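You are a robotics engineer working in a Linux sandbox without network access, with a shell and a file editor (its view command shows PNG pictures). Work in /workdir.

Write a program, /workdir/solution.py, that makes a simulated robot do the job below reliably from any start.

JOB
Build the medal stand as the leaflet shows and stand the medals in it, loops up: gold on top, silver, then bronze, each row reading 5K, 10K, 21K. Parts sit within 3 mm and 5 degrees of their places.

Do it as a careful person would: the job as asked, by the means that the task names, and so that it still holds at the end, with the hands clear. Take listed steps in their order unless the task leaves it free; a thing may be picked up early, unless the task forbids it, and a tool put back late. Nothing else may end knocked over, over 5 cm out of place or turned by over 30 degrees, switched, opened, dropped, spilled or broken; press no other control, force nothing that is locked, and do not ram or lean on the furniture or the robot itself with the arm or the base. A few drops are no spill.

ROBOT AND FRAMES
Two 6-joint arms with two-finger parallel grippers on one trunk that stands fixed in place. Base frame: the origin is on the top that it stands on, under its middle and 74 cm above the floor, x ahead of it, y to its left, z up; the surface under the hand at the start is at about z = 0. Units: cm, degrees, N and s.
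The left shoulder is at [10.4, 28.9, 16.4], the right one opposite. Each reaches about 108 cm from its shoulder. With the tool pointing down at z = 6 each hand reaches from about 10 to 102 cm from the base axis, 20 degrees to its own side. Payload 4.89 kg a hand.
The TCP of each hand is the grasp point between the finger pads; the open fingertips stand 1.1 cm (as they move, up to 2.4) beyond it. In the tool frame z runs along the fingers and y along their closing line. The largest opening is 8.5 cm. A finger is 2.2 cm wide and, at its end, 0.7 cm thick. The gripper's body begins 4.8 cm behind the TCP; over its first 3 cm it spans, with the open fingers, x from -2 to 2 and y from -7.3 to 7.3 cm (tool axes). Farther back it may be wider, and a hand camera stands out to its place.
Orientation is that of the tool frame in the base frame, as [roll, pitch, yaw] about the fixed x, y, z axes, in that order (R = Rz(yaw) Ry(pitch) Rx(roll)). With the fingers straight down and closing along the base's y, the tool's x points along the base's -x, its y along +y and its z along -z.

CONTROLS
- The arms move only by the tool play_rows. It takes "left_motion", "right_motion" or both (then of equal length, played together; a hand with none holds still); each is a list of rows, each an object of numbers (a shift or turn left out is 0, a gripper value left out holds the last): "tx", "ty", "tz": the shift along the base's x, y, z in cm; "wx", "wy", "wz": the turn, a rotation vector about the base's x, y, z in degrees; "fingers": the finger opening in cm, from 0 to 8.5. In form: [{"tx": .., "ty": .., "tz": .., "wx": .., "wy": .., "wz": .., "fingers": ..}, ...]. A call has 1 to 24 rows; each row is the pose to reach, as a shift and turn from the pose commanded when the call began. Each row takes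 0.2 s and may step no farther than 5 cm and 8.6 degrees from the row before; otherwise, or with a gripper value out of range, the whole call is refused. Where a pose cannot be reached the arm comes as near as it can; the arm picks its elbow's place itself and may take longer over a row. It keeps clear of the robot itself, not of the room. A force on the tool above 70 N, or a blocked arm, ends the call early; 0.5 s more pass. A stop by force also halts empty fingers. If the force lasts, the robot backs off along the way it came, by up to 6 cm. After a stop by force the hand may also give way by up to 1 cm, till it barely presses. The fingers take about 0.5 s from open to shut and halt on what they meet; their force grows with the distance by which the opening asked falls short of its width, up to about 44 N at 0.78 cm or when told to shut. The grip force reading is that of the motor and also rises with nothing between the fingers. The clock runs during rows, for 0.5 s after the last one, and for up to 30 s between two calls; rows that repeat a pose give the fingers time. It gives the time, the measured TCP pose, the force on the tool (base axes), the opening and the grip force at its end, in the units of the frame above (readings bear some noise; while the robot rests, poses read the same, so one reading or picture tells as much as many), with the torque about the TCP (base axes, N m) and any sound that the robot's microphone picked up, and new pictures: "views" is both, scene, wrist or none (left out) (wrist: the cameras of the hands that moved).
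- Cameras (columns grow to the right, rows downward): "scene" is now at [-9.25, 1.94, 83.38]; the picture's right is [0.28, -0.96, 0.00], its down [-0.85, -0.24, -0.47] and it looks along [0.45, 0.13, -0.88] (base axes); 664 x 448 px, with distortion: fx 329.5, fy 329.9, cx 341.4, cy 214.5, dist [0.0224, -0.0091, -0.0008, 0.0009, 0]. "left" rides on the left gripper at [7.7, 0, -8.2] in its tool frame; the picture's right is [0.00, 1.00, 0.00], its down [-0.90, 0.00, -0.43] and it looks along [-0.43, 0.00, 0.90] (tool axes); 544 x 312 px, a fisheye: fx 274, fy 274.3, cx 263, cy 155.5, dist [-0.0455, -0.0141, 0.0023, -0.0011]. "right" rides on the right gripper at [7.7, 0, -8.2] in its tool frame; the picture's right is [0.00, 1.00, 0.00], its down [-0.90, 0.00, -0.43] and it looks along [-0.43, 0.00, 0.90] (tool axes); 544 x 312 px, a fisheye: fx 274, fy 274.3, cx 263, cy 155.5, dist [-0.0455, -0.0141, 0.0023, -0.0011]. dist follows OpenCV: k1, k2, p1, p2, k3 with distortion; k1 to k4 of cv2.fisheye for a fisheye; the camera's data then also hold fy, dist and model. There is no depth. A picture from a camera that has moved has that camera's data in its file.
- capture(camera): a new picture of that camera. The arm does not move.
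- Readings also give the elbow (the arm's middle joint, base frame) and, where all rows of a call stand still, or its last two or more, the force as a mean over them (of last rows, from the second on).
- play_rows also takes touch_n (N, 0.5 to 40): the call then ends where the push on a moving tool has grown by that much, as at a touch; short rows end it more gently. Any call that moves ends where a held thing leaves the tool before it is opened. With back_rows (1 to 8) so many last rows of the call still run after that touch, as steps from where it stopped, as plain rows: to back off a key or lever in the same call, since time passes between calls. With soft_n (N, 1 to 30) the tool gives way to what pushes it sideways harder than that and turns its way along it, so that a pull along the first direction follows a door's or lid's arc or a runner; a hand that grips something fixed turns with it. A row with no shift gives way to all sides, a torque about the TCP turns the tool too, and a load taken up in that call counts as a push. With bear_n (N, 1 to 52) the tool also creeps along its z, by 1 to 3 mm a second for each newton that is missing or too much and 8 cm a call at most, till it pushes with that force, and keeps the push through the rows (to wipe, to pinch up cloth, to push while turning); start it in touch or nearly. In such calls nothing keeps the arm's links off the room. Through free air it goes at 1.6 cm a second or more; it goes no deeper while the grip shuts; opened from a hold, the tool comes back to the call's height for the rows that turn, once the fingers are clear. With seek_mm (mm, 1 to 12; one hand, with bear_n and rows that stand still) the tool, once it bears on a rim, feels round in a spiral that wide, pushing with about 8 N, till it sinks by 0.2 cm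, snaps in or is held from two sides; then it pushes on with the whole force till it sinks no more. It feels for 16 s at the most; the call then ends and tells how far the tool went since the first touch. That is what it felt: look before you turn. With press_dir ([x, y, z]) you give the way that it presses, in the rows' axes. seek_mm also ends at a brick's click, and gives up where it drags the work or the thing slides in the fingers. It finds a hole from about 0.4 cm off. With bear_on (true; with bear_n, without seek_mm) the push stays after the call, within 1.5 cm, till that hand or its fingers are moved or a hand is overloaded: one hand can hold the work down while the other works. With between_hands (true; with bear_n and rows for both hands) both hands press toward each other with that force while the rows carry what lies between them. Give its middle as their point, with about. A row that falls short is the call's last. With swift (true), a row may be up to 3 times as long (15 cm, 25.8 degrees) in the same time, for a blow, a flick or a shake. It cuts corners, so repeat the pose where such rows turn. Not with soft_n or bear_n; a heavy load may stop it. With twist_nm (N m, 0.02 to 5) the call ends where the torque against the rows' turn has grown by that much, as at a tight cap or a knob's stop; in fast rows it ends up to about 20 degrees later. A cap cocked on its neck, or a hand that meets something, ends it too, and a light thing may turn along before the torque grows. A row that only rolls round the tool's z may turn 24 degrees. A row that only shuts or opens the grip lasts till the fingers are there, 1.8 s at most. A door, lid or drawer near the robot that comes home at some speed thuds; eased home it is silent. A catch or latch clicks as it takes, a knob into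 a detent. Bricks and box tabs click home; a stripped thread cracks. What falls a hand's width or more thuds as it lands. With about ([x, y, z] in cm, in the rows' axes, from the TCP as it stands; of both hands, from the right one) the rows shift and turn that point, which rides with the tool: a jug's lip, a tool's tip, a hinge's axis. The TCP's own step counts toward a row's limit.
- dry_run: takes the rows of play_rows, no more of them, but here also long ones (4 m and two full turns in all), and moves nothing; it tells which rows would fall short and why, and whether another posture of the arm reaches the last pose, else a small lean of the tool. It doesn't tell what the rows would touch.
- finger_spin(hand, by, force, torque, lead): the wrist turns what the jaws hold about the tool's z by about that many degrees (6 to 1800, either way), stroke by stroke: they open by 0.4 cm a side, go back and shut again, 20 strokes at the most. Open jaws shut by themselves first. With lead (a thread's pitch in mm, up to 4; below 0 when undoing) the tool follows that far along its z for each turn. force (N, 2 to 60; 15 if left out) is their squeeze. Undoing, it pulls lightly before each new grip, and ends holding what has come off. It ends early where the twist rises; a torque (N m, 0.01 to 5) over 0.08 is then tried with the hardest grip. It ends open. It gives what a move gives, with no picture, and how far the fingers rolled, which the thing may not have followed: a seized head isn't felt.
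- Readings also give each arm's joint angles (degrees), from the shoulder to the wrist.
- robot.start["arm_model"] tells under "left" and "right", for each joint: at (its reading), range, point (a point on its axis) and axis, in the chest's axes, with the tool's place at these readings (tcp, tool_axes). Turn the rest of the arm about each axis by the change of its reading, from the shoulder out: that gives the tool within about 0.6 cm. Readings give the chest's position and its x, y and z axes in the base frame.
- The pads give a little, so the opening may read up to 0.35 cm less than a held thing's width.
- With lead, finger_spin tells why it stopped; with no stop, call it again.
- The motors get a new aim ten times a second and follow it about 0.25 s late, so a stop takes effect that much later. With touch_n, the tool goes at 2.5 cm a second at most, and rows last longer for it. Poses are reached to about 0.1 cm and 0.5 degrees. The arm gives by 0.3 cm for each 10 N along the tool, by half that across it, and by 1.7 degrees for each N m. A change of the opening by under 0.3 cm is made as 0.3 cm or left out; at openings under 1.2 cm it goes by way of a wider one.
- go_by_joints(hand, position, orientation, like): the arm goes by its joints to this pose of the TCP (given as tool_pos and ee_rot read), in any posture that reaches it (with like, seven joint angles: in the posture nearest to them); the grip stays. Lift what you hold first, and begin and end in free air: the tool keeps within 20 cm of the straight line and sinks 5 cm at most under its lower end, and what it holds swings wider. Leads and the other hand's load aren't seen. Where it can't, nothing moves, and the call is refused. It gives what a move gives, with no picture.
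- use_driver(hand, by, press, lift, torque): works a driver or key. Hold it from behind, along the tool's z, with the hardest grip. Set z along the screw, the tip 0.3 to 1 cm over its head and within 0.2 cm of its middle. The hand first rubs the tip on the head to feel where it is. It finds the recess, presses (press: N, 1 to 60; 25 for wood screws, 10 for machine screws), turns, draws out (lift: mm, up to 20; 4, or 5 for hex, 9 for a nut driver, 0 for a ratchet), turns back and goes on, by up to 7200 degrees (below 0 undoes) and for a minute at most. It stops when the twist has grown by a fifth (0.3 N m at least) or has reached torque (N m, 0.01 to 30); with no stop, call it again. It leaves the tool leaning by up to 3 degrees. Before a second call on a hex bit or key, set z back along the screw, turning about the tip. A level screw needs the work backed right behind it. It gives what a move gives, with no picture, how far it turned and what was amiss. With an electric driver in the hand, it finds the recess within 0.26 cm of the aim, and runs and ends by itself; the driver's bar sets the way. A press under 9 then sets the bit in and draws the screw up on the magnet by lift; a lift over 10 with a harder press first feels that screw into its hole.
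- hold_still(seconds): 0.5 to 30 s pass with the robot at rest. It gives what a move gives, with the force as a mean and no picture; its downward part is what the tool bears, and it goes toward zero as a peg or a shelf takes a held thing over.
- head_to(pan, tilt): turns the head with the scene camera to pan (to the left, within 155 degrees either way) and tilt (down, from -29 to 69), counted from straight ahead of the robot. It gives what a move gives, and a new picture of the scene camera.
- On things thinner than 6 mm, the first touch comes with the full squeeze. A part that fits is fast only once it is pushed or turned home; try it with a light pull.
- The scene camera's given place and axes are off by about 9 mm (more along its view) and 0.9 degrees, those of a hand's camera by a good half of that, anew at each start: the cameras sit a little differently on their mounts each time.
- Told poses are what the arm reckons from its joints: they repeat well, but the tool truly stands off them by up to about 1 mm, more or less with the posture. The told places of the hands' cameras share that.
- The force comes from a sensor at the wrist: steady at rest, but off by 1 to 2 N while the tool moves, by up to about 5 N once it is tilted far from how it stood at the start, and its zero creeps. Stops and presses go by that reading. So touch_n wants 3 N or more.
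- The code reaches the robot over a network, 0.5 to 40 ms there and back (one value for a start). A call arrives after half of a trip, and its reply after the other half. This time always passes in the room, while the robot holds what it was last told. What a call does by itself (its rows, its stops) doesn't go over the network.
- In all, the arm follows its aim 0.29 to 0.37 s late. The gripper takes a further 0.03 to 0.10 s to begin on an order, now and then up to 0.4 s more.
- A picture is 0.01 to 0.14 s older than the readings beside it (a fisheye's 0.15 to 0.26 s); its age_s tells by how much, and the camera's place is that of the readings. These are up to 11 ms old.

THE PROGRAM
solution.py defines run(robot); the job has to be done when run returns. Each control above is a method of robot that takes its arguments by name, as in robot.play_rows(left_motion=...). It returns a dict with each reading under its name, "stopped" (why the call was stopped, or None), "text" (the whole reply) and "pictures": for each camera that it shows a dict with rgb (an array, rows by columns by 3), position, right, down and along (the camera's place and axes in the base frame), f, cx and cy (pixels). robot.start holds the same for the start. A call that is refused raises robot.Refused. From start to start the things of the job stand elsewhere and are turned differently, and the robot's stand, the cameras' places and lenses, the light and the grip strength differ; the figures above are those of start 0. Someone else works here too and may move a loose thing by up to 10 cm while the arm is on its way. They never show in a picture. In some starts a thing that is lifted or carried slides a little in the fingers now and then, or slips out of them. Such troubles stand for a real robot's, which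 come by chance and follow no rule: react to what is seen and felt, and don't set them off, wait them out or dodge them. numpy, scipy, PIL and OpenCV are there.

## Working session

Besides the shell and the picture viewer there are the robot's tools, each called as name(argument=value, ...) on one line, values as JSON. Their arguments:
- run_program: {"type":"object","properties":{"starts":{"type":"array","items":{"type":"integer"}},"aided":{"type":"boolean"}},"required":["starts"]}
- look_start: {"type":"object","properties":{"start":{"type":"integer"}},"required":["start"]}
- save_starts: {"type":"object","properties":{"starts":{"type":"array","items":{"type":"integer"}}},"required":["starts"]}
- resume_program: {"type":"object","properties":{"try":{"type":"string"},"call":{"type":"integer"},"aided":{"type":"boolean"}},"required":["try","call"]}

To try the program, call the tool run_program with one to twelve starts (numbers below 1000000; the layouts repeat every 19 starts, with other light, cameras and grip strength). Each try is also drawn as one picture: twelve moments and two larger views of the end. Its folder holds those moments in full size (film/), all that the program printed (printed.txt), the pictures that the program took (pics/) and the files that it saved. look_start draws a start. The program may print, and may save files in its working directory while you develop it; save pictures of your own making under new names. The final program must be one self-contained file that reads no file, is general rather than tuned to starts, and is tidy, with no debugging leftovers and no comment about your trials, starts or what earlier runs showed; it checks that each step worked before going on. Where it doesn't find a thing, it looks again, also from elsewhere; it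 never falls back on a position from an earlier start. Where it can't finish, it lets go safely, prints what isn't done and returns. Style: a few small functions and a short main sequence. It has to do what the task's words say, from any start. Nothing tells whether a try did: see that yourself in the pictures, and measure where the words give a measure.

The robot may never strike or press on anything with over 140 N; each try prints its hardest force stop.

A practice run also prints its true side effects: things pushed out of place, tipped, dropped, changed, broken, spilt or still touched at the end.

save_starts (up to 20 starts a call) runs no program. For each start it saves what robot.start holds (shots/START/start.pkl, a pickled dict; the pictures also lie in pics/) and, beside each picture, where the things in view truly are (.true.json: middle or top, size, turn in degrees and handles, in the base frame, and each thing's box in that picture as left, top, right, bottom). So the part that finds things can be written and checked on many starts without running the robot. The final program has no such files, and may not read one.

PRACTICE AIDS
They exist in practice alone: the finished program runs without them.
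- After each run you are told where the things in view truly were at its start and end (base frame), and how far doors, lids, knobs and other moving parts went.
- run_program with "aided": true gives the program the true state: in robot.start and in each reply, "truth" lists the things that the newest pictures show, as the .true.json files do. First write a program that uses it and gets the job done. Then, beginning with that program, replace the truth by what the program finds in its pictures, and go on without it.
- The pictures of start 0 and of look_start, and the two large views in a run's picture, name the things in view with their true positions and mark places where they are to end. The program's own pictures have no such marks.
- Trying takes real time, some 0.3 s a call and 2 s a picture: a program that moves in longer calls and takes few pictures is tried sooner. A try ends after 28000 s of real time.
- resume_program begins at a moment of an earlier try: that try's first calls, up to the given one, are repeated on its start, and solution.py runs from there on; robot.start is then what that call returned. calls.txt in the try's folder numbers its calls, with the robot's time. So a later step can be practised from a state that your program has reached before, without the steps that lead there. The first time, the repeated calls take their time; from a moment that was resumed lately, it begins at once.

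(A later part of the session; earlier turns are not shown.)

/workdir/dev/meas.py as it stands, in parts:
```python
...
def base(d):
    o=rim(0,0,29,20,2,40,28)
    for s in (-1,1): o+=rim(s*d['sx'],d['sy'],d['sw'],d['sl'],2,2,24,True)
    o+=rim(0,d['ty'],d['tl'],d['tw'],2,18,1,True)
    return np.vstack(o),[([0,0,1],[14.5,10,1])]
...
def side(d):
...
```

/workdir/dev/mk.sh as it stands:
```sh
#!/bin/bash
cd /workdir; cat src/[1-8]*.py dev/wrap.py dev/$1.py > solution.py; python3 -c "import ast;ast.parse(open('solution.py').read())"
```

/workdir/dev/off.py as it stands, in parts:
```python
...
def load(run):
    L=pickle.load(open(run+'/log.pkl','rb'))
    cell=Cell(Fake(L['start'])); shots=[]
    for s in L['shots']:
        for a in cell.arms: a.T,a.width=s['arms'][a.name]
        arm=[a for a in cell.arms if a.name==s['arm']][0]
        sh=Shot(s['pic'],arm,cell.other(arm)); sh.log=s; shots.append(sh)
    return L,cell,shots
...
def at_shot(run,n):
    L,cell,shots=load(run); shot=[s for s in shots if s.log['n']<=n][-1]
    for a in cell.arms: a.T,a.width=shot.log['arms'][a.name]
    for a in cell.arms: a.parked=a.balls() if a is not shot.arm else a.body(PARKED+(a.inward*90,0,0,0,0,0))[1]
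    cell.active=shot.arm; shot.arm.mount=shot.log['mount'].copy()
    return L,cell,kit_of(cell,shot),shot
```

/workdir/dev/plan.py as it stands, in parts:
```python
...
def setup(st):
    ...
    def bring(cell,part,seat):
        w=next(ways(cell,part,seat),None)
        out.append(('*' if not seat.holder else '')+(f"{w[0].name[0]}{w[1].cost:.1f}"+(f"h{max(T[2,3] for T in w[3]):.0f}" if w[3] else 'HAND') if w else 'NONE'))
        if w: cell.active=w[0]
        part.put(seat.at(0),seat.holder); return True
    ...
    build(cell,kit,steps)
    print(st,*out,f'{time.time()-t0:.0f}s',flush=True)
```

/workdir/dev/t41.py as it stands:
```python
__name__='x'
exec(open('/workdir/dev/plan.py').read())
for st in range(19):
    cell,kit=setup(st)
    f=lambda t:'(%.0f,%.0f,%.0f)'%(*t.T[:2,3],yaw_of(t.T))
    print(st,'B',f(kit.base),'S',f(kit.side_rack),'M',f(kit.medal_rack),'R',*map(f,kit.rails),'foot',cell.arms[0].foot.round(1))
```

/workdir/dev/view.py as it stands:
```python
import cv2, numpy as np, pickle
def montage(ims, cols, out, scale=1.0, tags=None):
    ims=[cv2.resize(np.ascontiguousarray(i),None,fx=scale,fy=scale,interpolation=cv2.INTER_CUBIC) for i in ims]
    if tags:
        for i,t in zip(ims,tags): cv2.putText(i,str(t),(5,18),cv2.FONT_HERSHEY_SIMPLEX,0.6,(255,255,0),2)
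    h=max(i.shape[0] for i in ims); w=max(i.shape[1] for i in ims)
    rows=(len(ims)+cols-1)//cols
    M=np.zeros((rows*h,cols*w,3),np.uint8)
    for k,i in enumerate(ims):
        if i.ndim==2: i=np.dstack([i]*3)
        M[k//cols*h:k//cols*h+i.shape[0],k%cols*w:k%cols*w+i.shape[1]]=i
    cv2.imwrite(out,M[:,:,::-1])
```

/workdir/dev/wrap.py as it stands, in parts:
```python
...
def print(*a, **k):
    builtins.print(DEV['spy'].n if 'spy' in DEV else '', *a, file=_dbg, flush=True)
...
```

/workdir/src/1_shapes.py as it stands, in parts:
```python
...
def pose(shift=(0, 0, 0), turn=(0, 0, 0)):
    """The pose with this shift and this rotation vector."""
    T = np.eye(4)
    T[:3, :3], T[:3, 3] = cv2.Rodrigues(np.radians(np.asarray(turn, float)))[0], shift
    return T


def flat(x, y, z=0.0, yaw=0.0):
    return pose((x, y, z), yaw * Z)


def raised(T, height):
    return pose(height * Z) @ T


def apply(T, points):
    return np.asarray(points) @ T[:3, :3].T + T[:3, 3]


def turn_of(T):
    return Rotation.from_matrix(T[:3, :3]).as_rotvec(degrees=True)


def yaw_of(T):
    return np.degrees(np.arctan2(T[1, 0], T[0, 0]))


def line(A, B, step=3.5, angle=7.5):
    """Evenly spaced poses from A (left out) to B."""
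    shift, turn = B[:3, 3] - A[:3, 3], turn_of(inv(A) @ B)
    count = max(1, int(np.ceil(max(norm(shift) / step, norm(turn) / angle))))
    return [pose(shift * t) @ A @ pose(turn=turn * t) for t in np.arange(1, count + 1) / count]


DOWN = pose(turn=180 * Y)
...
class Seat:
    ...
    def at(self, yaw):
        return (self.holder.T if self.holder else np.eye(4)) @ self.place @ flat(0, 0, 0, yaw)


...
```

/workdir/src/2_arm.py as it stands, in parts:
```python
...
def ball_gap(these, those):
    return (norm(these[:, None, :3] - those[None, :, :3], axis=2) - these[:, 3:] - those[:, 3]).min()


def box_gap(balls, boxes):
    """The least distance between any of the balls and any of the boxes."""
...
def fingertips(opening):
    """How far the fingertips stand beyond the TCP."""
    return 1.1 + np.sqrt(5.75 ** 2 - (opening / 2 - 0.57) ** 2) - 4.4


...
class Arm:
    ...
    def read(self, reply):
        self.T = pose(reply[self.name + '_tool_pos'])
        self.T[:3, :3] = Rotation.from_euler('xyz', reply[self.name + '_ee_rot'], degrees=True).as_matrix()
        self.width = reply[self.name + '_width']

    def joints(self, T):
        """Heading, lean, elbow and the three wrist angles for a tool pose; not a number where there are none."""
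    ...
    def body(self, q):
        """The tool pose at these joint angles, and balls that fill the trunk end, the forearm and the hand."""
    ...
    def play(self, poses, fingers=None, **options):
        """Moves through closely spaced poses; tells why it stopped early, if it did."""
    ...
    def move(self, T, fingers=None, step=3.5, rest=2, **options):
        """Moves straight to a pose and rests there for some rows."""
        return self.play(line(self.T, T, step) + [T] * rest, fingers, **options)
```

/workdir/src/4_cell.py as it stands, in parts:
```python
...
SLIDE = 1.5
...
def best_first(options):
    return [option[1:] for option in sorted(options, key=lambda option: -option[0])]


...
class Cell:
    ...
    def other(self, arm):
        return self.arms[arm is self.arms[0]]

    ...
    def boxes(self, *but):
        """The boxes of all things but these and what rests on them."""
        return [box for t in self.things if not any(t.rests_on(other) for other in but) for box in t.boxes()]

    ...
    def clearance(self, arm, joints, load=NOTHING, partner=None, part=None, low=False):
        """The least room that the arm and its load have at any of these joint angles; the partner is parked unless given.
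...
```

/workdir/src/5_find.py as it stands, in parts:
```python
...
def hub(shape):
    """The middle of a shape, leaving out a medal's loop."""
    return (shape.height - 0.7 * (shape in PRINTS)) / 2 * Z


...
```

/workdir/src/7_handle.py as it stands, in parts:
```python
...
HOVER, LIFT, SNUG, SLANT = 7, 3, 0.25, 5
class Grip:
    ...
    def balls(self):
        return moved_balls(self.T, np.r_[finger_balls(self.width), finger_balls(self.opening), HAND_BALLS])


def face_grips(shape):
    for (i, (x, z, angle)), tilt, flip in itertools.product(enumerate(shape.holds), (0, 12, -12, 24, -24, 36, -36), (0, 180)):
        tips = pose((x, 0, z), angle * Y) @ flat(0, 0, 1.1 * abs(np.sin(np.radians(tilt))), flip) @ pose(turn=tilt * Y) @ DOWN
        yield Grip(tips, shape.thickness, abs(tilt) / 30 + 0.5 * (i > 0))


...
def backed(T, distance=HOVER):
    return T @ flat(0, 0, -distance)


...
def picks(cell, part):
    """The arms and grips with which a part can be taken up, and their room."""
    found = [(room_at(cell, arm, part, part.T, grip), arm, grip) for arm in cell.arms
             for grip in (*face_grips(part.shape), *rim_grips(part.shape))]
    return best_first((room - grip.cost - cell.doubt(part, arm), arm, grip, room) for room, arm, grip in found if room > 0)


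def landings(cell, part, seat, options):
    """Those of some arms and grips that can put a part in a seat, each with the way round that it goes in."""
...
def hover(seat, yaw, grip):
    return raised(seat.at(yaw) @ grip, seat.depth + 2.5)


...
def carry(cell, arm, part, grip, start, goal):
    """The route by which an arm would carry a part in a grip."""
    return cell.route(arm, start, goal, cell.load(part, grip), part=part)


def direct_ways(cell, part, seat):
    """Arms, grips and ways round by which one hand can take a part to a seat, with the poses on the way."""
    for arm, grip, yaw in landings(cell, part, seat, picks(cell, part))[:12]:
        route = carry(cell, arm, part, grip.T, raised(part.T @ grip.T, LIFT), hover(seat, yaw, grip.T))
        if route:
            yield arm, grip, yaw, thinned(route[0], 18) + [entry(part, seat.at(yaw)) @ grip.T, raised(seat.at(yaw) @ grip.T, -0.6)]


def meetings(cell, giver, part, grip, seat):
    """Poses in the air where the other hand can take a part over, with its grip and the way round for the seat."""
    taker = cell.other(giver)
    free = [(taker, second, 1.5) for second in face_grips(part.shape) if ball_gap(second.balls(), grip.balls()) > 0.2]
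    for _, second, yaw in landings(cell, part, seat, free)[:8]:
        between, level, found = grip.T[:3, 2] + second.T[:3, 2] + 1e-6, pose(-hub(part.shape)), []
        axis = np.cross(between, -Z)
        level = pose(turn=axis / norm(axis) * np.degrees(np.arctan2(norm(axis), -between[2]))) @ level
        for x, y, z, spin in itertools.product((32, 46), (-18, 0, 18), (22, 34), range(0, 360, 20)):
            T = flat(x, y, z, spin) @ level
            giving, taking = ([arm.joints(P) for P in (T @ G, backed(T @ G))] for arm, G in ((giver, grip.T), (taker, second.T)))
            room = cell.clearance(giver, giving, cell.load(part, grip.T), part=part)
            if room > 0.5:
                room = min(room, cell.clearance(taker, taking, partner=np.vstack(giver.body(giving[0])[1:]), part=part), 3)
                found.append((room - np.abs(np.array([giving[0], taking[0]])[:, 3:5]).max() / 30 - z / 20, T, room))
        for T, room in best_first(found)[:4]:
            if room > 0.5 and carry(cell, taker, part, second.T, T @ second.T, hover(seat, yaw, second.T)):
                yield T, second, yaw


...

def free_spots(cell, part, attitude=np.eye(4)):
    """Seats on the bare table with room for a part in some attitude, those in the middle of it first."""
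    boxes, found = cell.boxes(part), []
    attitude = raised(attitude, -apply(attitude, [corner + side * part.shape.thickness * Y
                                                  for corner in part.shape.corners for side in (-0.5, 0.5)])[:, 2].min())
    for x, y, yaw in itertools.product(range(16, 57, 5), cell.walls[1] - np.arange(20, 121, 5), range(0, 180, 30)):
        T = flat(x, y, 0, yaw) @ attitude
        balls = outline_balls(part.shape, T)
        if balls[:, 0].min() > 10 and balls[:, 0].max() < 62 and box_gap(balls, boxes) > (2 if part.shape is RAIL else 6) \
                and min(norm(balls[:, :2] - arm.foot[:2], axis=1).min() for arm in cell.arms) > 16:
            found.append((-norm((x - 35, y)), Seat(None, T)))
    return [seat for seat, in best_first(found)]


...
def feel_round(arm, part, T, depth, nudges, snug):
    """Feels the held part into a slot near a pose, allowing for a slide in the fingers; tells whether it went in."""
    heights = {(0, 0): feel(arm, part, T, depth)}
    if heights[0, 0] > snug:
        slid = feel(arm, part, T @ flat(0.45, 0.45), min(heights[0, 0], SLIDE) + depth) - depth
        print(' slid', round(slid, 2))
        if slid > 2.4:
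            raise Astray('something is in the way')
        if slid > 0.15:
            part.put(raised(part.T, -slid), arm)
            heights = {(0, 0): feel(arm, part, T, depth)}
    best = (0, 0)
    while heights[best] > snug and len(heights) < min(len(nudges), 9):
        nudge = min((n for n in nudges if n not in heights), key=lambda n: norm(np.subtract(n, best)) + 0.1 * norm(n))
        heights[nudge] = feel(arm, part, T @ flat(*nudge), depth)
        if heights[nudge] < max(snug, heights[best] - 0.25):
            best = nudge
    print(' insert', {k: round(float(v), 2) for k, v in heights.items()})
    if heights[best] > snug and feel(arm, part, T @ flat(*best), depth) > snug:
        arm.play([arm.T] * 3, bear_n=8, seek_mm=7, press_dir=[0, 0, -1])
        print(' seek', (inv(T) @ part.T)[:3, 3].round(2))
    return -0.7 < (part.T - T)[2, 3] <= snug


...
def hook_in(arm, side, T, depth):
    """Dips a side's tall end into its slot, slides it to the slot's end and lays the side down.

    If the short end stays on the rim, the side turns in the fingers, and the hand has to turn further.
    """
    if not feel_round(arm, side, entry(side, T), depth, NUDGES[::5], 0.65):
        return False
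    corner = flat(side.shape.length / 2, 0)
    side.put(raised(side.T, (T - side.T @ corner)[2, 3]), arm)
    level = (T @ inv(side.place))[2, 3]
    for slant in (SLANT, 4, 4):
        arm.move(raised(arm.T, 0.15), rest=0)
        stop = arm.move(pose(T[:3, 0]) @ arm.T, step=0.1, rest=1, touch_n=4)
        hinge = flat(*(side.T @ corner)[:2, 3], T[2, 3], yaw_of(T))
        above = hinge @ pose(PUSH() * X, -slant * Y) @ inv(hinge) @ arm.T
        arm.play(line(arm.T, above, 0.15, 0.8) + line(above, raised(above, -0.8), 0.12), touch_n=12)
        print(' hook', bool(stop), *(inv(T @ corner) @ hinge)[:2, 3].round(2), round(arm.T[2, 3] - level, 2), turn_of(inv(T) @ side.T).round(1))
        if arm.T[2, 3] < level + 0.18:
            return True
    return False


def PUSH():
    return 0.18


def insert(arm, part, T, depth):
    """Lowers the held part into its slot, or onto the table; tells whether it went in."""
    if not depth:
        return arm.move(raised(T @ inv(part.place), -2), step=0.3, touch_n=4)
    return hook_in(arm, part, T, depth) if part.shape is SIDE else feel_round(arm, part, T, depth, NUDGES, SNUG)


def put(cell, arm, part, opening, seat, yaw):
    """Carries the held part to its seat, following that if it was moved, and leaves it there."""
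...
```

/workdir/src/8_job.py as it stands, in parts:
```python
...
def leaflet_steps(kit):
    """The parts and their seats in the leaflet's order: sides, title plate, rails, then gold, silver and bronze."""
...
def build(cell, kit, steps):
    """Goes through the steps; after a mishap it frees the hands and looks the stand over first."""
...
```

run_program(starts=[15,8,3,13,0], aided=true)

```text
start 15: the program ran to its end; ended at 411 s after 232 calls; force stops 0; side effects: none; picture: runs/014_start15/film.png
truly, at the start (base frame, cm): medal stand base middle [28.9, -5.9, 1.0], turned -83.0 degrees; stepped side middle [29.0, 20.2, 6.1], turned -90.0 degrees; stepped side middle [28.9, 15.2, 6.1], turned -90.0 degrees; slotted rail middle [16.7, 27.1, 1.4], turned 1.0 degrees; slotted rail middle [38.2, 34.9, 1.4], turned -2.0 degrees; title plate middle [18.1, -35.6, 2.3], turned -92.0 degrees; round bronze medal middle [28.1, -35.9, 3.5], turned -92.0 degrees; six sided bronze medal middle [32.9, -42.5, 3.4], turned -92.0 degrees; square bronze medal middle [23.3, -29.4, 3.3], turned -92.0 degrees; round silver medal middle [33.3, -29.7, 3.5], turned -92.0 degrees; six sided silver medal middle [22.9, -42.2, 3.4], turned -92.0 degrees; square silver medal middle [28.3, -29.5, 3.3], turned -92.0 degrees; round gold medal middle [23.1, -35.8, 3.5], turned -92.0 degrees; six sided gold medal middle [27.9, -42.3, 3.4], turned -92.0 degrees; square gold medal middle [33.1, -36.1, 3.3], turned -92.0 degrees; leaflet middle [58.3, -14.5, 13.3], turned -86.0 degrees
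truly, at the end (base frame, cm): medal stand base middle [29.7, -6.0, 1.0], turned -82.0 degrees; stepped side middle [29.0, 20.2, 6.1], turned -90.0 degrees; stepped side middle [28.6, 0.2, 7.1], turned 10.0 degrees; slotted rail middle [16.7, 27.1, 1.4], turned 1.0 degrees; slotted rail middle [38.2, 34.9, 1.4], turned -2.0 degrees; slotted rail middle [31.5, 49.4, 1.4], turned -149.0 degrees; title plate middle [18.1, -35.6, 2.3], turned -92.0 degrees; round bronze medal middle [28.1, -35.9, 3.5], turned -92.0 degrees; six sided bronze medal middle [32.9, -42.5, 3.4], turned -92.0 degrees; square bronze medal middle [23.3, -29.4, 3.3], turned -92.0 degrees; round silver medal middle [33.3, -29.7, 3.5], turned -92.0 degrees; six sided silver medal middle [22.9, -42.2, 3.4], turned -92.0 degrees; square silver medal middle [28.3, -29.5, 3.3], turned -92.0 degrees; round gold medal middle [23.1, -35.8, 3.5], turned -92.0 degrees; six sided gold medal middle [27.9, -42.3, 3.4], turned -92.0 degrees; square gold medal middle [33.1, -36.1, 3.3], turned -92.0 degrees

start 8: the program ran to its end; ended at 422 s after 250 calls; force stops 0; side effects: none; picture: runs/014_start8/film.png
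truly, at the start (base frame, cm): medal stand base middle [32.2, 3.1, 1.0], turned -174.0 degrees; stepped side middle [35.0, 26.4, 6.1], turned -95.0 degrees; stepped side middle [34.5, 21.4, 6.1], turned -95.0 degrees; slotted rail middle [39.9, 32.7, 1.4], turned -1.0 degrees; slotted rail middle [34.5, 43.0, 1.4], turned 6.0 degrees; slotted rail middle [39.7, 55.5, 1.4], turned -177.0 degrees; title plate middle [24.2, -28.9, 2.3], turned -117.0 degrees; round bronze medal middle [33.2, -33.4, 3.5], turned -117.0 degrees; six sided bronze medal middle [34.7, -41.3, 3.4], turned -117.0 degrees; square bronze medal middle [31.6, -25.4, 3.3], turned -117.0 degrees; round silver medal middle [40.5, -29.9, 3.5], turned -117.0 degrees; six sided silver medal middle [25.8, -36.8, 3.4], turned -117.0 degrees; square silver medal middle [36.0, -27.7, 3.3], turned -117.0 degrees; round gold medal middle [28.7, -31.1, 3.5], turned -117.0 degrees; six sided gold medal middle [30.3, -39.1, 3.4], turned -117.0 degrees; square gold medal middle [37.6, -35.6, 3.3], turned -117.0 degrees
truly, at the end (base frame, cm): medal stand base middle [32.3, 2.9, 1.0], turned -174.0 degrees; stepped side middle [35.0, 26.4, 6.1], turned -95.0 degrees; stepped side middle [21.5, 0.1, 6.1], turned -174.0 degrees; slotted rail middle [39.9, 32.7, 1.4], turned -1.0 degrees; slotted rail middle [34.5, 43.0, 1.4], turned 6.0 degrees; slotted rail middle [39.7, 55.5, 1.4], turned -177.0 degrees; title plate middle [24.2, -28.9, 2.3], turned -117.0 degrees; round bronze medal middle [33.2, -33.4, 3.5], turned -117.0 degrees; six sided bronze medal middle [34.7, -41.3, 3.4], turned -117.0 degrees; square bronze medal middle [31.6, -25.4, 3.3], turned -117.0 degrees; round silver medal middle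 [40.5, -29.9, 3.5], turned -117.0 degrees; six sided silver medal middle [25.8, -36.8, 3.4], turned -117.0 degrees; square silver medal middle [36.0, -27.7, 3.3], turned -117.0 degrees; round gold medal middle [28.7, -31.1, 3.5], turned -117.0 degrees; six sided gold medal middle [30.3, -39.1, 3.4], turned -117.0 degrees; square gold medal middle [37.6, -35.6, 3.3], turned -117.0 degrees

start 3: the program ran to its end; ended at 403 s after 229 calls; force stops 0; side effects: none; picture: runs/014_start3/film.png
truly, at the start (base frame, cm): medal stand base middle [30.6, -7.0, 1.0], turned -179.0 degrees; stepped side middle [28.1, 17.0, 6.1], turned -88.0 degrees; stepped side middle [28.3, 12.0, 6.1], turned -88.0 degrees; slotted rail middle [44.4, 44.3, 1.4], turned -153.0 degrees; slotted rail middle [50.1, 33.8, 1.4], turned 2.0 degrees; slotted rail middle [44.6, 26.5, 1.4], turned 4.0 degrees; title plate middle [21.8, -43.4, 2.3], turned -81.0 degrees; round bronze medal middle [31.7, -41.9, 3.5], turned -81.0 degrees; six sided bronze medal middle [37.6, -47.5, 3.4], turned -81.0 degrees; square bronze medal middle [25.8, -36.3, 3.3], turned -81.0 degrees; round silver medal middle [35.7, -34.8, 3.5], turned -81.0 degrees; six sided silver medal middle [27.7, -49.0, 3.4], turned -81.0 degrees; square silver medal middle [30.8, -35.6, 3.3], turned -81.0 degrees; round gold medal middle [26.8, -42.7, 3.5], turned -81.0 degrees; six sided gold medal middle [32.7, -48.3, 3.4], turned -81.0 degrees; square gold medal middle [36.7, -41.2, 3.3], turned -81.0 degrees
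truly, at the end (base frame, cm): medal stand base middle [30.7, -7.4, 1.0], turned -179.0 degrees; stepped side middle [28.1, 17.0, 6.1], turned -88.0 degrees; stepped side middle [19.7, -9.1, 6.1], turned -179.0 degrees; slotted rail middle [44.4, 44.3, 1.4], turned -153.0 degrees; slotted rail middle [50.1, 33.8, 1.4], turned 2.0 degrees; slotted rail middle [44.6, 26.5, 1.4], turned 4.0 degrees; title plate middle [21.8, -43.4, 2.3], turned -81.0 degrees; round bronze medal middle [31.7, -41.9, 3.5], turned -81.0 degrees; six sided bronze medal middle [37.6, -47.5, 3.4], turned -81.0 degrees; square bronze medal middle [25.8, -36.3, 3.3], turned -81.0 degrees; round silver medal middle [35.7, -34.8, 3.5], turned -81.0 degrees; six sided silver medal middle [27.7, -49.0, 3.4], turned -81.0 degrees; square silver medal middle [30.8, -35.6, 3.3], turned -81.0 degrees; round gold medal middle [26.8, -42.7, 3.5], turned -81.0 degrees; six sided gold medal middle [32.7, -48.3, 3.4], turned -81.0 degrees; square gold medal middle [36.7, -41.2, 3.3], turned -81.0 degrees

start 13: the program ran to its end; ended at 444 s after 252 calls; force stops 0; side effects: none; picture: runs/014_start13/film.png
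truly, at the start (base frame, cm): medal stand base middle [34.5, 12.0, 1.0], turned 6.0 degrees; stepped side middle [34.2, 34.1, 6.1], turned -88.0 degrees; stepped side middle [34.4, 29.1, 6.1], turned -88.0 degrees; slotted rail middle [47.0, 40.9, 1.4], turned -3.0 degrees; slotted rail middle [37.1, 46.3, 1.4], turned 3.0 degrees; slotted rail middle [27.6, 60.6, 1.4], turned -173.0 degrees; title plate middle [30.9, -22.1, 2.3], turned -60.0 degrees; round bronze medal middle [39.6, -17.1, 3.5], turned -60.0 degrees; six sided bronze medal middle [47.1, -20.1, 3.4], turned -60.0 degrees; square bronze medal middle [32.0, -14.1, 3.3], turned -60.0 degrees; round silver medal middle [40.7, -9.0, 3.5], turned -60.0 degrees; six sided silver medal middle [38.5, -25.1, 3.4], turned -60.0 degrees; square silver medal middle [36.4, -11.5, 3.3], turned -60.0 degrees; round gold medal middle [35.3, -19.6, 3.5], turned -60.0 degrees; six sided gold medal middle [42.8, -22.6, 3.4], turned -60.0 degrees; square gold medal middle [43.9, -14.6, 3.3], turned -60.0 degrees
truly, at the end (base frame, cm): medal stand base middle [34.4, 13.3, 1.0], turned 5.0 degrees; stepped side middle [34.2, 34.1, 6.1], turned -88.0 degrees; stepped side middle [23.3, 13.8, 6.1], turned 5.0 degrees; slotted rail middle [47.0, 40.9, 1.4], turned -3.0 degrees; slotted rail middle [37.1, 46.3, 1.4], turned 3.0 degrees; slotted rail middle [27.6, 60.6, 1.4], turned -173.0 degrees; title plate middle [30.9, -22.1, 2.3], turned -60.0 degrees; round bronze medal middle [39.6, -17.1, 3.5], turned -60.0 degrees; six sided bronze medal middle [47.1, -20.1, 3.4], turned -60.0 degrees; square bronze medal middle [32.0, -14.1, 3.3], turned -60.0 degrees; round silver medal middle [40.7, -9.0, 3.5], turned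 -60.0 degrees; six sided silver medal middle [38.5, -25.1, 3.4], turned -60.0 degrees; square silver medal middle [36.4, -11.5, 3.3], turned -60.0 degrees; round gold medal middle [35.3, -19.6, 3.5], turned -60.0 degrees; six sided gold medal middle [42.8, -22.6, 3.4], turned -60.0 degrees; square gold medal middle [43.9, -14.6, 3.3], turned -60.0 degrees

start 0: the program ran to its end; ended at 399 s after 232 calls; force stops 0; side effects: none; picture: runs/014_start0/film.png
truly, at the start (base frame, cm): medal stand base middle [25.0, 13.2, 1.0], turned 6.0 degrees; stepped side middle [26.4, 34.8, 6.1], turned -86.0 degrees; stepped side middle [26.7, 29.8, 6.1], turned -86.0 degrees; slotted rail middle [32.0, 43.5, 1.4], turned -2.0 degrees; slotted rail middle [31.5, 48.3, 1.4], turned 0.0 degrees; slotted rail middle [32.2, 58.3, 1.4], turned -6.0 degrees; title plate middle [12.2, -11.5, 2.3], turned -99.0 degrees; round bronze medal middle [22.1, -13.1, 3.5], turned -99.0 degrees; six sided bronze medal middle [26.0, -20.2, 3.4], turned -99.0 degrees; square bronze medal middle [18.1, -6.0, 3.3], turned -99.0 degrees; round silver medal middle [28.0, -7.5, 3.5], turned -99.0 degrees; six sided silver medal middle [16.1, -18.6, 3.4], turned -99.0 degrees; square silver medal middle [23.1, -6.8, 3.3], turned -99.0 degrees; round gold medal middle [17.1, -12.3, 3.5], turned -99.0 degrees; six sided gold medal middle [21.1, -19.4, 3.4], turned -99.0 degrees; square gold medal middle [27.0, -13.9, 3.3], turned -99.0 degrees
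truly, at the end (base frame, cm): medal stand base middle [24.6, 14.2, 1.0], turned 5.0 degrees; stepped side middle [26.4, 34.8, 6.1], turned -86.0 degrees; stepped side middle [13.6, 14.7, 6.1], turned 5.0 degrees; slotted rail middle [32.0, 43.5, 1.4], turned -2.0 degrees; slotted rail middle [31.5, 48.3, 1.4], turned 0.0 degrees; slotted rail middle [32.2, 58.3, 1.4], turned -6.0 degrees; title plate middle [12.2, -11.5, 2.3], turned -99.0 degrees; round bronze medal middle [22.1, -13.1, 3.5], turned -99.0 degrees; six sided bronze medal middle [26.0, -20.2, 3.4], turned -99.0 degrees; square bronze medal middle [18.1, -6.0, 3.3], turned -99.0 degrees; round silver medal middle [28.0, -7.5, 3.5], turned -99.0 degrees; six sided silver medal middle [16.1, -18.6, 3.4], turned -99.0 degrees; square silver medal middle [23.1, -6.8, 3.3], turned -99.0 degrees; round gold medal middle [17.1, -12.3, 3.5], turned -99.0 degrees; six sided gold medal middle [21.1, -19.4, 3.4], turned -99.0 degrees; square gold medal middle [27.0, -13.9, 3.3], turned -99.0 degrees
```

```bash
cd /workdir && for r in runs/014*; do echo == $r; grep -E "insert|hook|BAD|TROUB|slid|seek|Error" $r/dbg.txt | awk '{ if ($2=="insert") printf "\n[i %s] ", $NF; else if ($2=="hook") printf "%s %s %s; ", substr($3,1,1), $4, $6; else printf "<%s %s> ",$2,$3}' | cut -c1-200; echo; done; grep truth runs/014_start15/dbg.txt | cut -c1-150; cat plan19.txt
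```

```text
== runs/014_start0

[i -0.1}] T -0.07 -0.0; 
[i 0.05}] T -0.04 0.01; 
[i -0.1}] T 0.08 0.0; <BAD PUSH> 
[i 0.01}] T -0.0 0.4; T 0.45 0.36; T 0.89 -0.02; 
[i -0.14}] T 0.09 0.03; 
[i 0.03}] T -0.1 -0.0; 
[i -0.13}] T 0.05 0.03; <BAD PUSH> 
[i 0.07}] T 0.09 0.35; T 0.61 0.02; 

== runs/014_start13

[i 0.02}] T 0.04 -0.0; 
[i 0.01}] T -0.15 0.01; 
[i -0.06}] T 0.19 -0.03; <BAD PUSH> 
[i 0.04}] T -0.11 0.33; T 0.36 0.32; T 0.97 0.28; <slid 0.82> 
[i -0.07}] F 0.6 0.02; 
[i -0.1}] T 0.35 -0.02; 
[i 0.04}] T 0.04 -0.02; 
[i -0.08}] T 0.07 -0.01; <BAD PUSH> 
[i 0.04}] T 0.06 0.36; F 0.59 -0.01; 

== runs/014_start15

[i 0.01}] T 0.0 0.03; 
[i -0.05}] T -0.15 0.02; 
[i -0.08}] T -0.02 0.04; <BAD PUSH> 
[i -0.06}] T -0.02 0.36; T 0.38 -0.01; 
[i -0.02}] T 0.11 0.33; T 0.65 -0.02; 
[i -0.02}] T -0.11 -0.01; <slid 1.63> 
[i 0.92}] <seek [> T -0.43 0.49; T 0.32 0.56; T 1.25 0.62; <TROUBLE it> 

== runs/014_start3

[i -0.03}] T -0.07 0.03; 
[i -0.06}] T -0.06 -0.03; 
[i -0.04}] T -0.14 0.0; <BAD PUSH> 
[i -0.1}] T -0.02 0.37; T 0.44 0.02; 
[i -0.02}] T 0.08 0.01; 
[i -0.07}] T 0.02 -0.02; 
[i -0.0}] T -0.13 0.02; <BAD PUSH> 
[i -0.09}] T -0.08 0.32; T 0.41 -0.01; 

== runs/014_start8

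[i -0.01}] T -0.14 -0.01; <slid 1.55> 
[i -0.08}] T 0.12 0.09; 
[i -0.04}] T 0.06 0.0; <BAD PUSH> 
[i 0.02}] T -0.11 0.32; T 0.4 0.0; <slid 1.72> 
[i 0.97}] <seek [-0.26> T -0.34 0.3; T 0.0 0.27; T 0.43 0.18; 
[i -0.03}] T 0.01 0.02; 
[i -0.01}] T -0.15 -0.01; <BAD PUSH> 
[i -0.0}] T 0.04 0.31; T 0.42 -0.04; 

81 truth [([31.8, -16.6, 6.1], [1.0, 11.1])] [ 31.73 -16.73   6.1 ]
101 truth [([29.1, 5.2, 6.1], [1.0, 11.1])] [29.07  5.15  6.09]
121 truth [([31.9, -16.7, 6.1], [1.0, 11.1])] [ 31.81 -16.69   6.11]
144 truth [([29.3, 5.3, 6.1], [1.0, 11.1])] [29.18  5.15  6.09]
167 truth [([32.3, -16.6, 6.1], [1.0, 11.1])] [ 31.97 -16.65   6.11]
187 truth [([29.5, 5.3, 6.1], [1.0, 11.1])] [29.45  5.19  6.09]
0 r0.0h23 r0.0h23 r0.0h21 l0.4h20 l0.4h19 l0.0h19 l0.0h25 l0.0h30 l0.0h28 l0.0h28 l0.0h29 l0.0h26 l0.0h28 l0.0h28 l0.0h26 10s
1 *l1.2h36 *l0.4h42 *l1.2h19 r0.0h24 r0.4h23 r0.0h24 r0.0h36 r0.0h56 r1.7h59 r0.0h26 r0.0h31 r0.0h29 l0.0h29 r0.0h31 r0.0h27 l0.0h29 l0.0h30 r0.0h27 143s
2 r0.0h26 r0.0h23 r0.0h21 l0.0h20 l0.0h28 l0.0h23 l0.0h25 l0.0h30 l0.0h28 l0.0h30 l0.0h30 l0.0h27 l0.0h31 l0.0h32 l0.0h27 14s
3 l0.0h25 l0.0h23 l0.8h19 l0.0h23 l0.0h36 l0.0h29 l0.4h22 r0.0h26 r0.0h26 r0.0h27 r0.4h28 r0.0h26 r0.0h28 r0.0h27 l0.0h29 8s
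4 r0.0h24 r0.0h24 l0.0h21 l0.0h29 l0.0h21 l0.4h21 l0.0h22 l0.0h28 l0.0h28 l0.0h27 l0.0h28 l0.0h28 l0.0h28 l0.0h31 l0.0h28 8s
5 *l0.5h20 *l0.0h37 *l0.0h57 l0.0h23 r0.0h24 r0.0h20 r0.0h20 r0.0h23 r0.0h25 r0.0h24 r0.0h29 r0.0h27 r0.0h26 r0.0h28 r0.0h26 r0.0h27 r0.0h27 r0.0h26 36s
6 l0.0h23 l0.8h23 l0.0h20 l0.0h22 l0.0h29 l0.0h29 l0.0h25 l0.0h32 l0.0h30 l0.0h28 l0.0h30 l0.0h27 l0.0h28 r0.0h26 r0.0h26 9s
7 r0.0h25 r0.0h26 l0.0h22 l0.0h19 l0.0h28 l0.0h36 l0.0h22 l0.0h28 l0.0h27 l0.0h27 l0.0h28 l0.0h27 l0.0h28 l0.0h30 l0.0h27 8s
8 l0.0h24 l0.0h23 l0.0h22 l0.0h20 l0.0h21 l0.0h37 l0.0h23 l0.0h30 l0.0h30 l0.0h29 l0.0h29 l0.0h28 l0.0h29 r0.0h28 r0.0h27 8s
9 r0.0h24 r0.5h25 l0.0h20 l0.0h37 l0.0h30 l0.4h22 l0.0h25 l0.0h31 l0.0h28 l0.0h28 l0.0h29 l0.0h27 l0.0h28 l0.0h29 l0.0h26 8s
10 l0.0h23 l0.0h23 l0.0h20 l0.0h22 l0.0h20 l0.0h19 l0.0h26 l0.0h31 l0.0h28 l0.0h28 l0.0h30 l0.0h27 l0.0h28 l0.0h29 l0.0h26 8s
11 r0.0h24 r0.0h25 l0.0h21 l0.0h22 l0.0h28 l0.0h37 l0.0h23 l0.0h27 l0.0h26 l0.0h27 l0.0h27 l0.0h26 l0.0h28 l0.0h28 l0.0h26 8s
12 l0.0h23 l0.0h25 l0.0h22 l0.0h20 l0.4h21 l0.8h28 l0.0h23 l0.0h28 l0.0h26 l0.0h28 l0.0h29 l0.0h26 l0.0h29 l0.0h30 l0.0h26 8s
13 r0.0h23 r0.0h24 r0.0h21 l0.0h28 l0.0h20 l0.0h20 l0.0h26 l0.0h31 l0.0h28 l0.0h28 l0.0h30 l0.0h27 l0.0h28 l0.0h29 l0.0h26 8s
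14 r0.0h23 r0.0h23 r0.0h21 l0.0h20 l0.0h20 l0.0h19 l0.0h26 l0.0h30 l0.0h28 l0.0h29 l0.0h29 l0.0h27 l0.0h28 l0.0h29 l0.0h26 9s
15 l0.0h26 l0.0h23 l0.4h21 r0.0h22 r0.0h27 l0.4h31 l0.0h24 l0.4h29 l0.0h27 l0.0h29 l0.4h29 l0.0h26 l0.0h30 r0.0h27 l0.0h26 8s
16 l0.0h24 l0.0h23 l0.0h21 l0.0h30 l0.0h21 l0.0h29 l0.0h22 l0.0h29 l0.0h29 l0.0h28 l0.0h29 l0.0h28 l0.0h28 r0.0h28 r0.0h27 9s
17 l0.0h25 l0.0h23 l0.4h19 l0.0h36 l0.0h20 r0.0h26 r0.4h23 r0.0h26 r0.0h26 r0.0h26 r0.0h27 r0.0h27 r0.0h27 r0.0h26 l0.0h28 8s
18 l0.0h28 l0.0h23 l0.0h20 l0.0h22 l0.0h19 l0.0h21 l0.0h23 l0.0h30 l0.0h29 l0.0h27 l0.0h29 l0.0h27 l0.0h27 r0.0h28 l0.0h27 7s
```

```bash
cd /workdir && cat > dev/t44.py <<'EOF'
exec(open('/workdir/dev/off.py').read())
for run in sorted(glob.glob('runs/014*')):
    L,cell,shots=load(run)
    for i,s in enumerate(shots):
        if s.log['by']=='put':
            n,T,h=[t for t in s.log['things'] if t[2] in('left','right')][0]
            c=apply(T,(0,0,5.05)); u=min(s.log['truth'],key=lambda u:norm(np.array(u['centre'])-c))
            d=(np.array(u['centre'])-c)@T[:3,:3]
            if norm(d)>0.25: print(run,i,s.log['n'],d.round(2),u)
EOF
OMP_NUM_THREADS=1 python3 dev/t44.py | cut -c1-400
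```

```text
runs/014_start13 24 157 [-0.03  0.06  0.48] {'name': 'stepped side', 'centre': [23.3, 12.9, 10.0], 'size': [1.2, 15.0, 10.1], 'yaw': 6.0, 'tilt': 11, 'foot_top_z': [3.7, 16.4]}
runs/014_start15 27 199 [-0.22  0.1  -2.24] {'name': 'stepped side', 'centre': [32.1, -16.5, 7.3], 'size': [1.2, 15.0, 10.1], 'yaw': -83.0, 'tilt': 4, 'foot_top_z': [1.7, 13.0]}
runs/014_start8 17 92 [ 0.03  0.05 -1.52] {'name': 'stepped side', 'centre': [21.5, 0.3, 8.0], 'size': [1.2, 15.0, 10.1], 'yaw': -174.0, 'tilt': 0, 'foot_top_z': [2.9, 13.1]}
runs/014_start8 23 159 [ 0.09  0.01 -2.78] {'name': 'stepped side', 'centre': [43.4, 2.4, 7.0], 'size': [1.2, 15.0, 10.1], 'yaw': -174.0, 'tilt': 0, 'foot_top_z': [1.9, 12.1]}
```

```bash
cd /workdir && cat > dev/sub.py <<'EOF'
def sub(f,a,b):
    f=[p for p in __import__('glob').glob(f'/workdir/src/{f}_*.py')][0] if isinstance(f,int) else f
    s=open(f).read(); assert s.count(a)==1,(f,a,s.count(a)); open(f,'w').write(s.replace(a,b))
def between(f,a,b,new):
    f=[p for p in __import__('glob').glob(f'/workdir/src/{f}_*.py')][0]
    s=open(f).read(); i=s.index(a); j=s.index(b,i+1) if b else len(s); open(f,'w').write(s[:i]+new+s[j:])
EOF
python3 - <<'EOF'
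exec(open('/workdir/dev/sub.py').read())
sub(7,'''        arm.move(raised(arm.T, 0.15), rest=0)
        stop = arm.move(pose(T[:3, 0]) @ arm.T, step=0.1, rest=1, touch_n=4)
        hinge = flat(*(side.T @ corner)[:2, 3], T[2, 3], yaw_of(T))
        above = hinge @ pose(PUSH() * X, -slant * Y) @ inv(hinge) @ arm.T
        arm.play(line(arm.T, above, 0.15, 0.8) + line(above, raised(above, -0.8), 0.12), touch_n=12)
''','''        arm.move(raised(arm.T, 0.3), rest=0)
        stop = arm.move(pose(T[:3, 0]) @ arm.T, step=0.1, rest=1, touch_n=4)
        hinge, pushed = flat(*(side.T @ corner)[:2, 3], T[2, 3], yaw_of(T)), pose(PUSH() * T[:3, 0]) @ arm.T
        above = hinge @ pose(turn=-slant * Y) @ inv(hinge) @ pushed
        arm.play([pushed] + line(pushed, above, 0.15, 0.8) + line(above, raised(above, -0.9), 0.12), touch_n=12)
''')
sub(7,'''min(heights[0, 0], SLIDE) + depth) - depth
        print(' slid', round(slid, 2))
        if slid > 2.4:
''','''heights[0, 0] + depth) - depth
        print(' slid', round(slid, 2))
        if apply(part.T, part.shape.corners)[:, 2].max() - slid < apply(arm.T, fingertips(arm.width) * Z)[2]:
''')
sub(7,'seat.depth + 2.5)','seat.depth + 3)')
between(7,'def meetings','def free_spots','''def second_grips(cell, giver, part, grip, seat):
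    """The grips by which the other hand could take a part over and seat it, with the way round."""
    free = [(cell.other(giver), second, 1.5) for second in face_grips(part.shape) if ball_gap(second.balls(), grip.balls()) > 0.2]
    return landings(cell, part, seat, free)[:8]


def meetings(cell, giver, part, grip, seat):
    """Poses in the air where the other hand can take a part over, with its grip and the way round for the seat."""
    for taker, second, yaw in second_grips(cell, giver, part, grip, seat):
        between, level, found = grip.T[:3, 2] + second.T[:3, 2] + 1e-6, pose(-hub(part.shape)), []
        axis = np.cross(between, -Z)
        level = pose(turn=axis / norm(axis) * np.degrees(np.arctan2(norm(axis), -between[2]))) @ level
        for x, y, z, spin in itertools.product((32, 46), (-18, 0, 18), (22, 34), range(0, 360, 20)):
            T = flat(x, y, z, spin) @ level
            giving, taking = ([arm.joints(P) for P in (T @ G, backed(T @ G))] for arm, G in ((giver, grip.T), (taker, second.T)))
            room = cell.clearance(giver, giving, cell.load(part, grip.T), part=part)
            if room > 0.5:
                room = min(room, cell.clearance(taker, taking, partner=np.vstack(giver.body(giving[0])[1:]), part=part), 3)
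                found.append((room - np.abs(np.array([giving[0], taking[0]])[:, 3:5]).max() / 30 - z / 20, T, room))
        for T, room in best_first(found)[:4]:
            if room > 0.5 and carry(cell, taker, part, second.T, T @ second.T, hover(seat, yaw, second.T)):
                yield T, second, yaw


def ways(cell, part, seat):
    """The direct ways, then those with a change of hands, which have no way round as yet."""
    yield from direct_ways(cell, part, seat)
    firsts = ((giver, grip) for giver, grip, _ in picks(cell, part) if second_grips(cell, giver, part, grip, seat))
    for giver, grip in itertools.islice(firsts, 12):
        if any(carry(cell, giver, part, grip.T, raised(part.T @ grip.T, LIFT), T @ grip.T)
               for T, _, _ in meetings(cell, giver, part, grip, seat)):
            yield giver, grip, None, []


''')
EOF
cat > dev/t45.py <<'EOF'
exec(open('/workdir/dev/off.py').read())
L,cell,kit,shot=at_shot('runs/013_start5',125)
steps=leaflet_steps(kit); part=steps[0][0]; seat=steps[1][1]
t0=time.time()
for giver,grip,_ in picks(cell,part):
    s=second_grips(cell,giver,part,grip,seat)
    if s: print(giver.name,apply(grip.T,fingertips(grip.width)*Z).round(1),turn_of(grip.T@DOWN).round(),len(s),next(((T[:3,3].round(),apply(g.T,fingertips(g.width)*Z).round(1),turn_of(g.T@DOWN).round()) for T,g,_ in meetings(cell,giver,part,grip,seat)),None),round(time.time()-t0))
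print([ (w[0].name,w[2]) for w in ways(cell,part,seat)],time.time()-t0)
EOF
OMP_NUM_THREADS=1 python3 dev/t45.py
```

```text
left [5.4 0.  2.5] [ 0. 66.  0.] 6 (array([29., 18., 18.]), array([2.5, 0. , 5.2]), array([ 0., -0.,  0.])) 1
left [5.6 0.  2.5] [ 0. 54.  0.] 2 (array([30., 18., 17.]), array([4. , 0. , 6.7]), array([  0., -12.,   0.])) 3
left [5.6 0.  2.5] [ 82.   0. 160.] 8 (array([30., 18., 18.]), array([2.5, 0. , 5.2]), array([ 0., -0.,  0.])) 4
[('left', None), ('left', None), ('left', None)] 9.410093784332275
```

```bash
cd /workdir && cat > dev/plan2.py <<'EOF'
__name__='x'
exec(open('/workdir/dev/plan.py').read())
LAY=[setup(st)[1] for st in range(19)]
def rand(seed):
    g=np.random.default_rng(seed)
    while True:
        cell,kit=setup(int(g.integers(19))) ; i,j,k,l=[LAY[a] for a in g.integers(19,size=4)]
        by=g.uniform(-9,17); kit.base.place=flat(g.uniform(15,36),by,0,yaw_of(i.base.T)+g.normal(0,4))
        sy=by+j.side_rack.T[1,3]-j.base.T[1,3]+g.uniform(0,2)
        kit.side_rack.place=flat(j.side_rack.T[0,3]+g.normal(0,2),sy,0,yaw_of(j.side_rack.T))
        kit.medal_rack.place=flat(k.medal_rack.T[0,3]+g.normal(0,2),by+k.medal_rack.T[1,3]-k.base.T[1,3]-g.uniform(0,2),0,yaw_of(k.medal_rack.T))
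        for a,b in zip(kit.rails,l.rails): a.place=flat(b.T[0,3]+g.normal(0,2),b.T[1,3]-l.side_rack.T[1,3]+sy+g.uniform(0,1),0,yaw_of(b.T))
        front=max(np.r_[apply(kit.base.T,[(x,y,0) for x in(-14.5,14.5) for y in (-10,10)]),apply(kit.medal_rack.T,[(x,y,0) for x in(-10,10) for y in (-10,10)])][:,0])
        cell.things[-1].place=flat(front+4,by-5,0,0); cell.walls[1]=max(69,by+70)
        ok=True
        for t in [kit.base,kit.side_rack,kit.medal_rack,*kit.rails]:
            pts=np.vstack([apply(t.T,np.linspace((-t.shape.length/2,s*t.shape.thickness/2,1),(t.shape.length/2,s*t.shape.thickness/2,1),30)) for s in(-1,0,1)])
            if box_gap(np.c_[pts,np.zeros(len(pts))],cell.boxes(t))<1 or min(norm(pts[:,:2]-a.foot[:2],axis=1).min() for a in cell.arms)<9 or pts[:,0].min()<0.5 or pts[:,1].max()>by+62: ok=False
        if ok: return cell,kit
for st in eval(sys.argv[1]):
    cell,kit=rand(st); out=[]; t0=time.time(); steps=leaflet_steps(kit)
    f=lambda t:'(%.0f,%.0f,%.0f)'%(*t.T[:2,3],yaw_of(t.T))
    desc=' '.join(['B',f(kit.base),'S',f(kit.side_rack),'M',f(kit.medal_rack),'R',*map(f,kit.rails)])
    def bring(cell,part,seat):
        w=next(ways(cell,part,seat),None)
        out.append(('*' if not seat.holder else '')+(f"{w[0].name[0]}"+('' if w[3] else 'HAND') if w else 'NONE'))
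        if w: cell.active=w[0]
        part.put(seat.at(0),seat.holder); return True
    check=lambda *a:None
    build(cell,kit,steps)
    print(st,desc,*out,f'{time.time()-t0:.0f}s',flush=True)
EOF
(OMP_NUM_THREADS=1 timeout 3400 python3 dev/plan2.py "range(0,120)" > plan_r.txt 2>&1 &) ; python3 - <<'EOF'
exec(open('/workdir/dev/sub.py').read())
sub(7,'PUSH() * T','0.18 * T'); between(7,'def PUSH','def insert','')
EOF
dev/mk.sh m1
```

```text
(no output)
```

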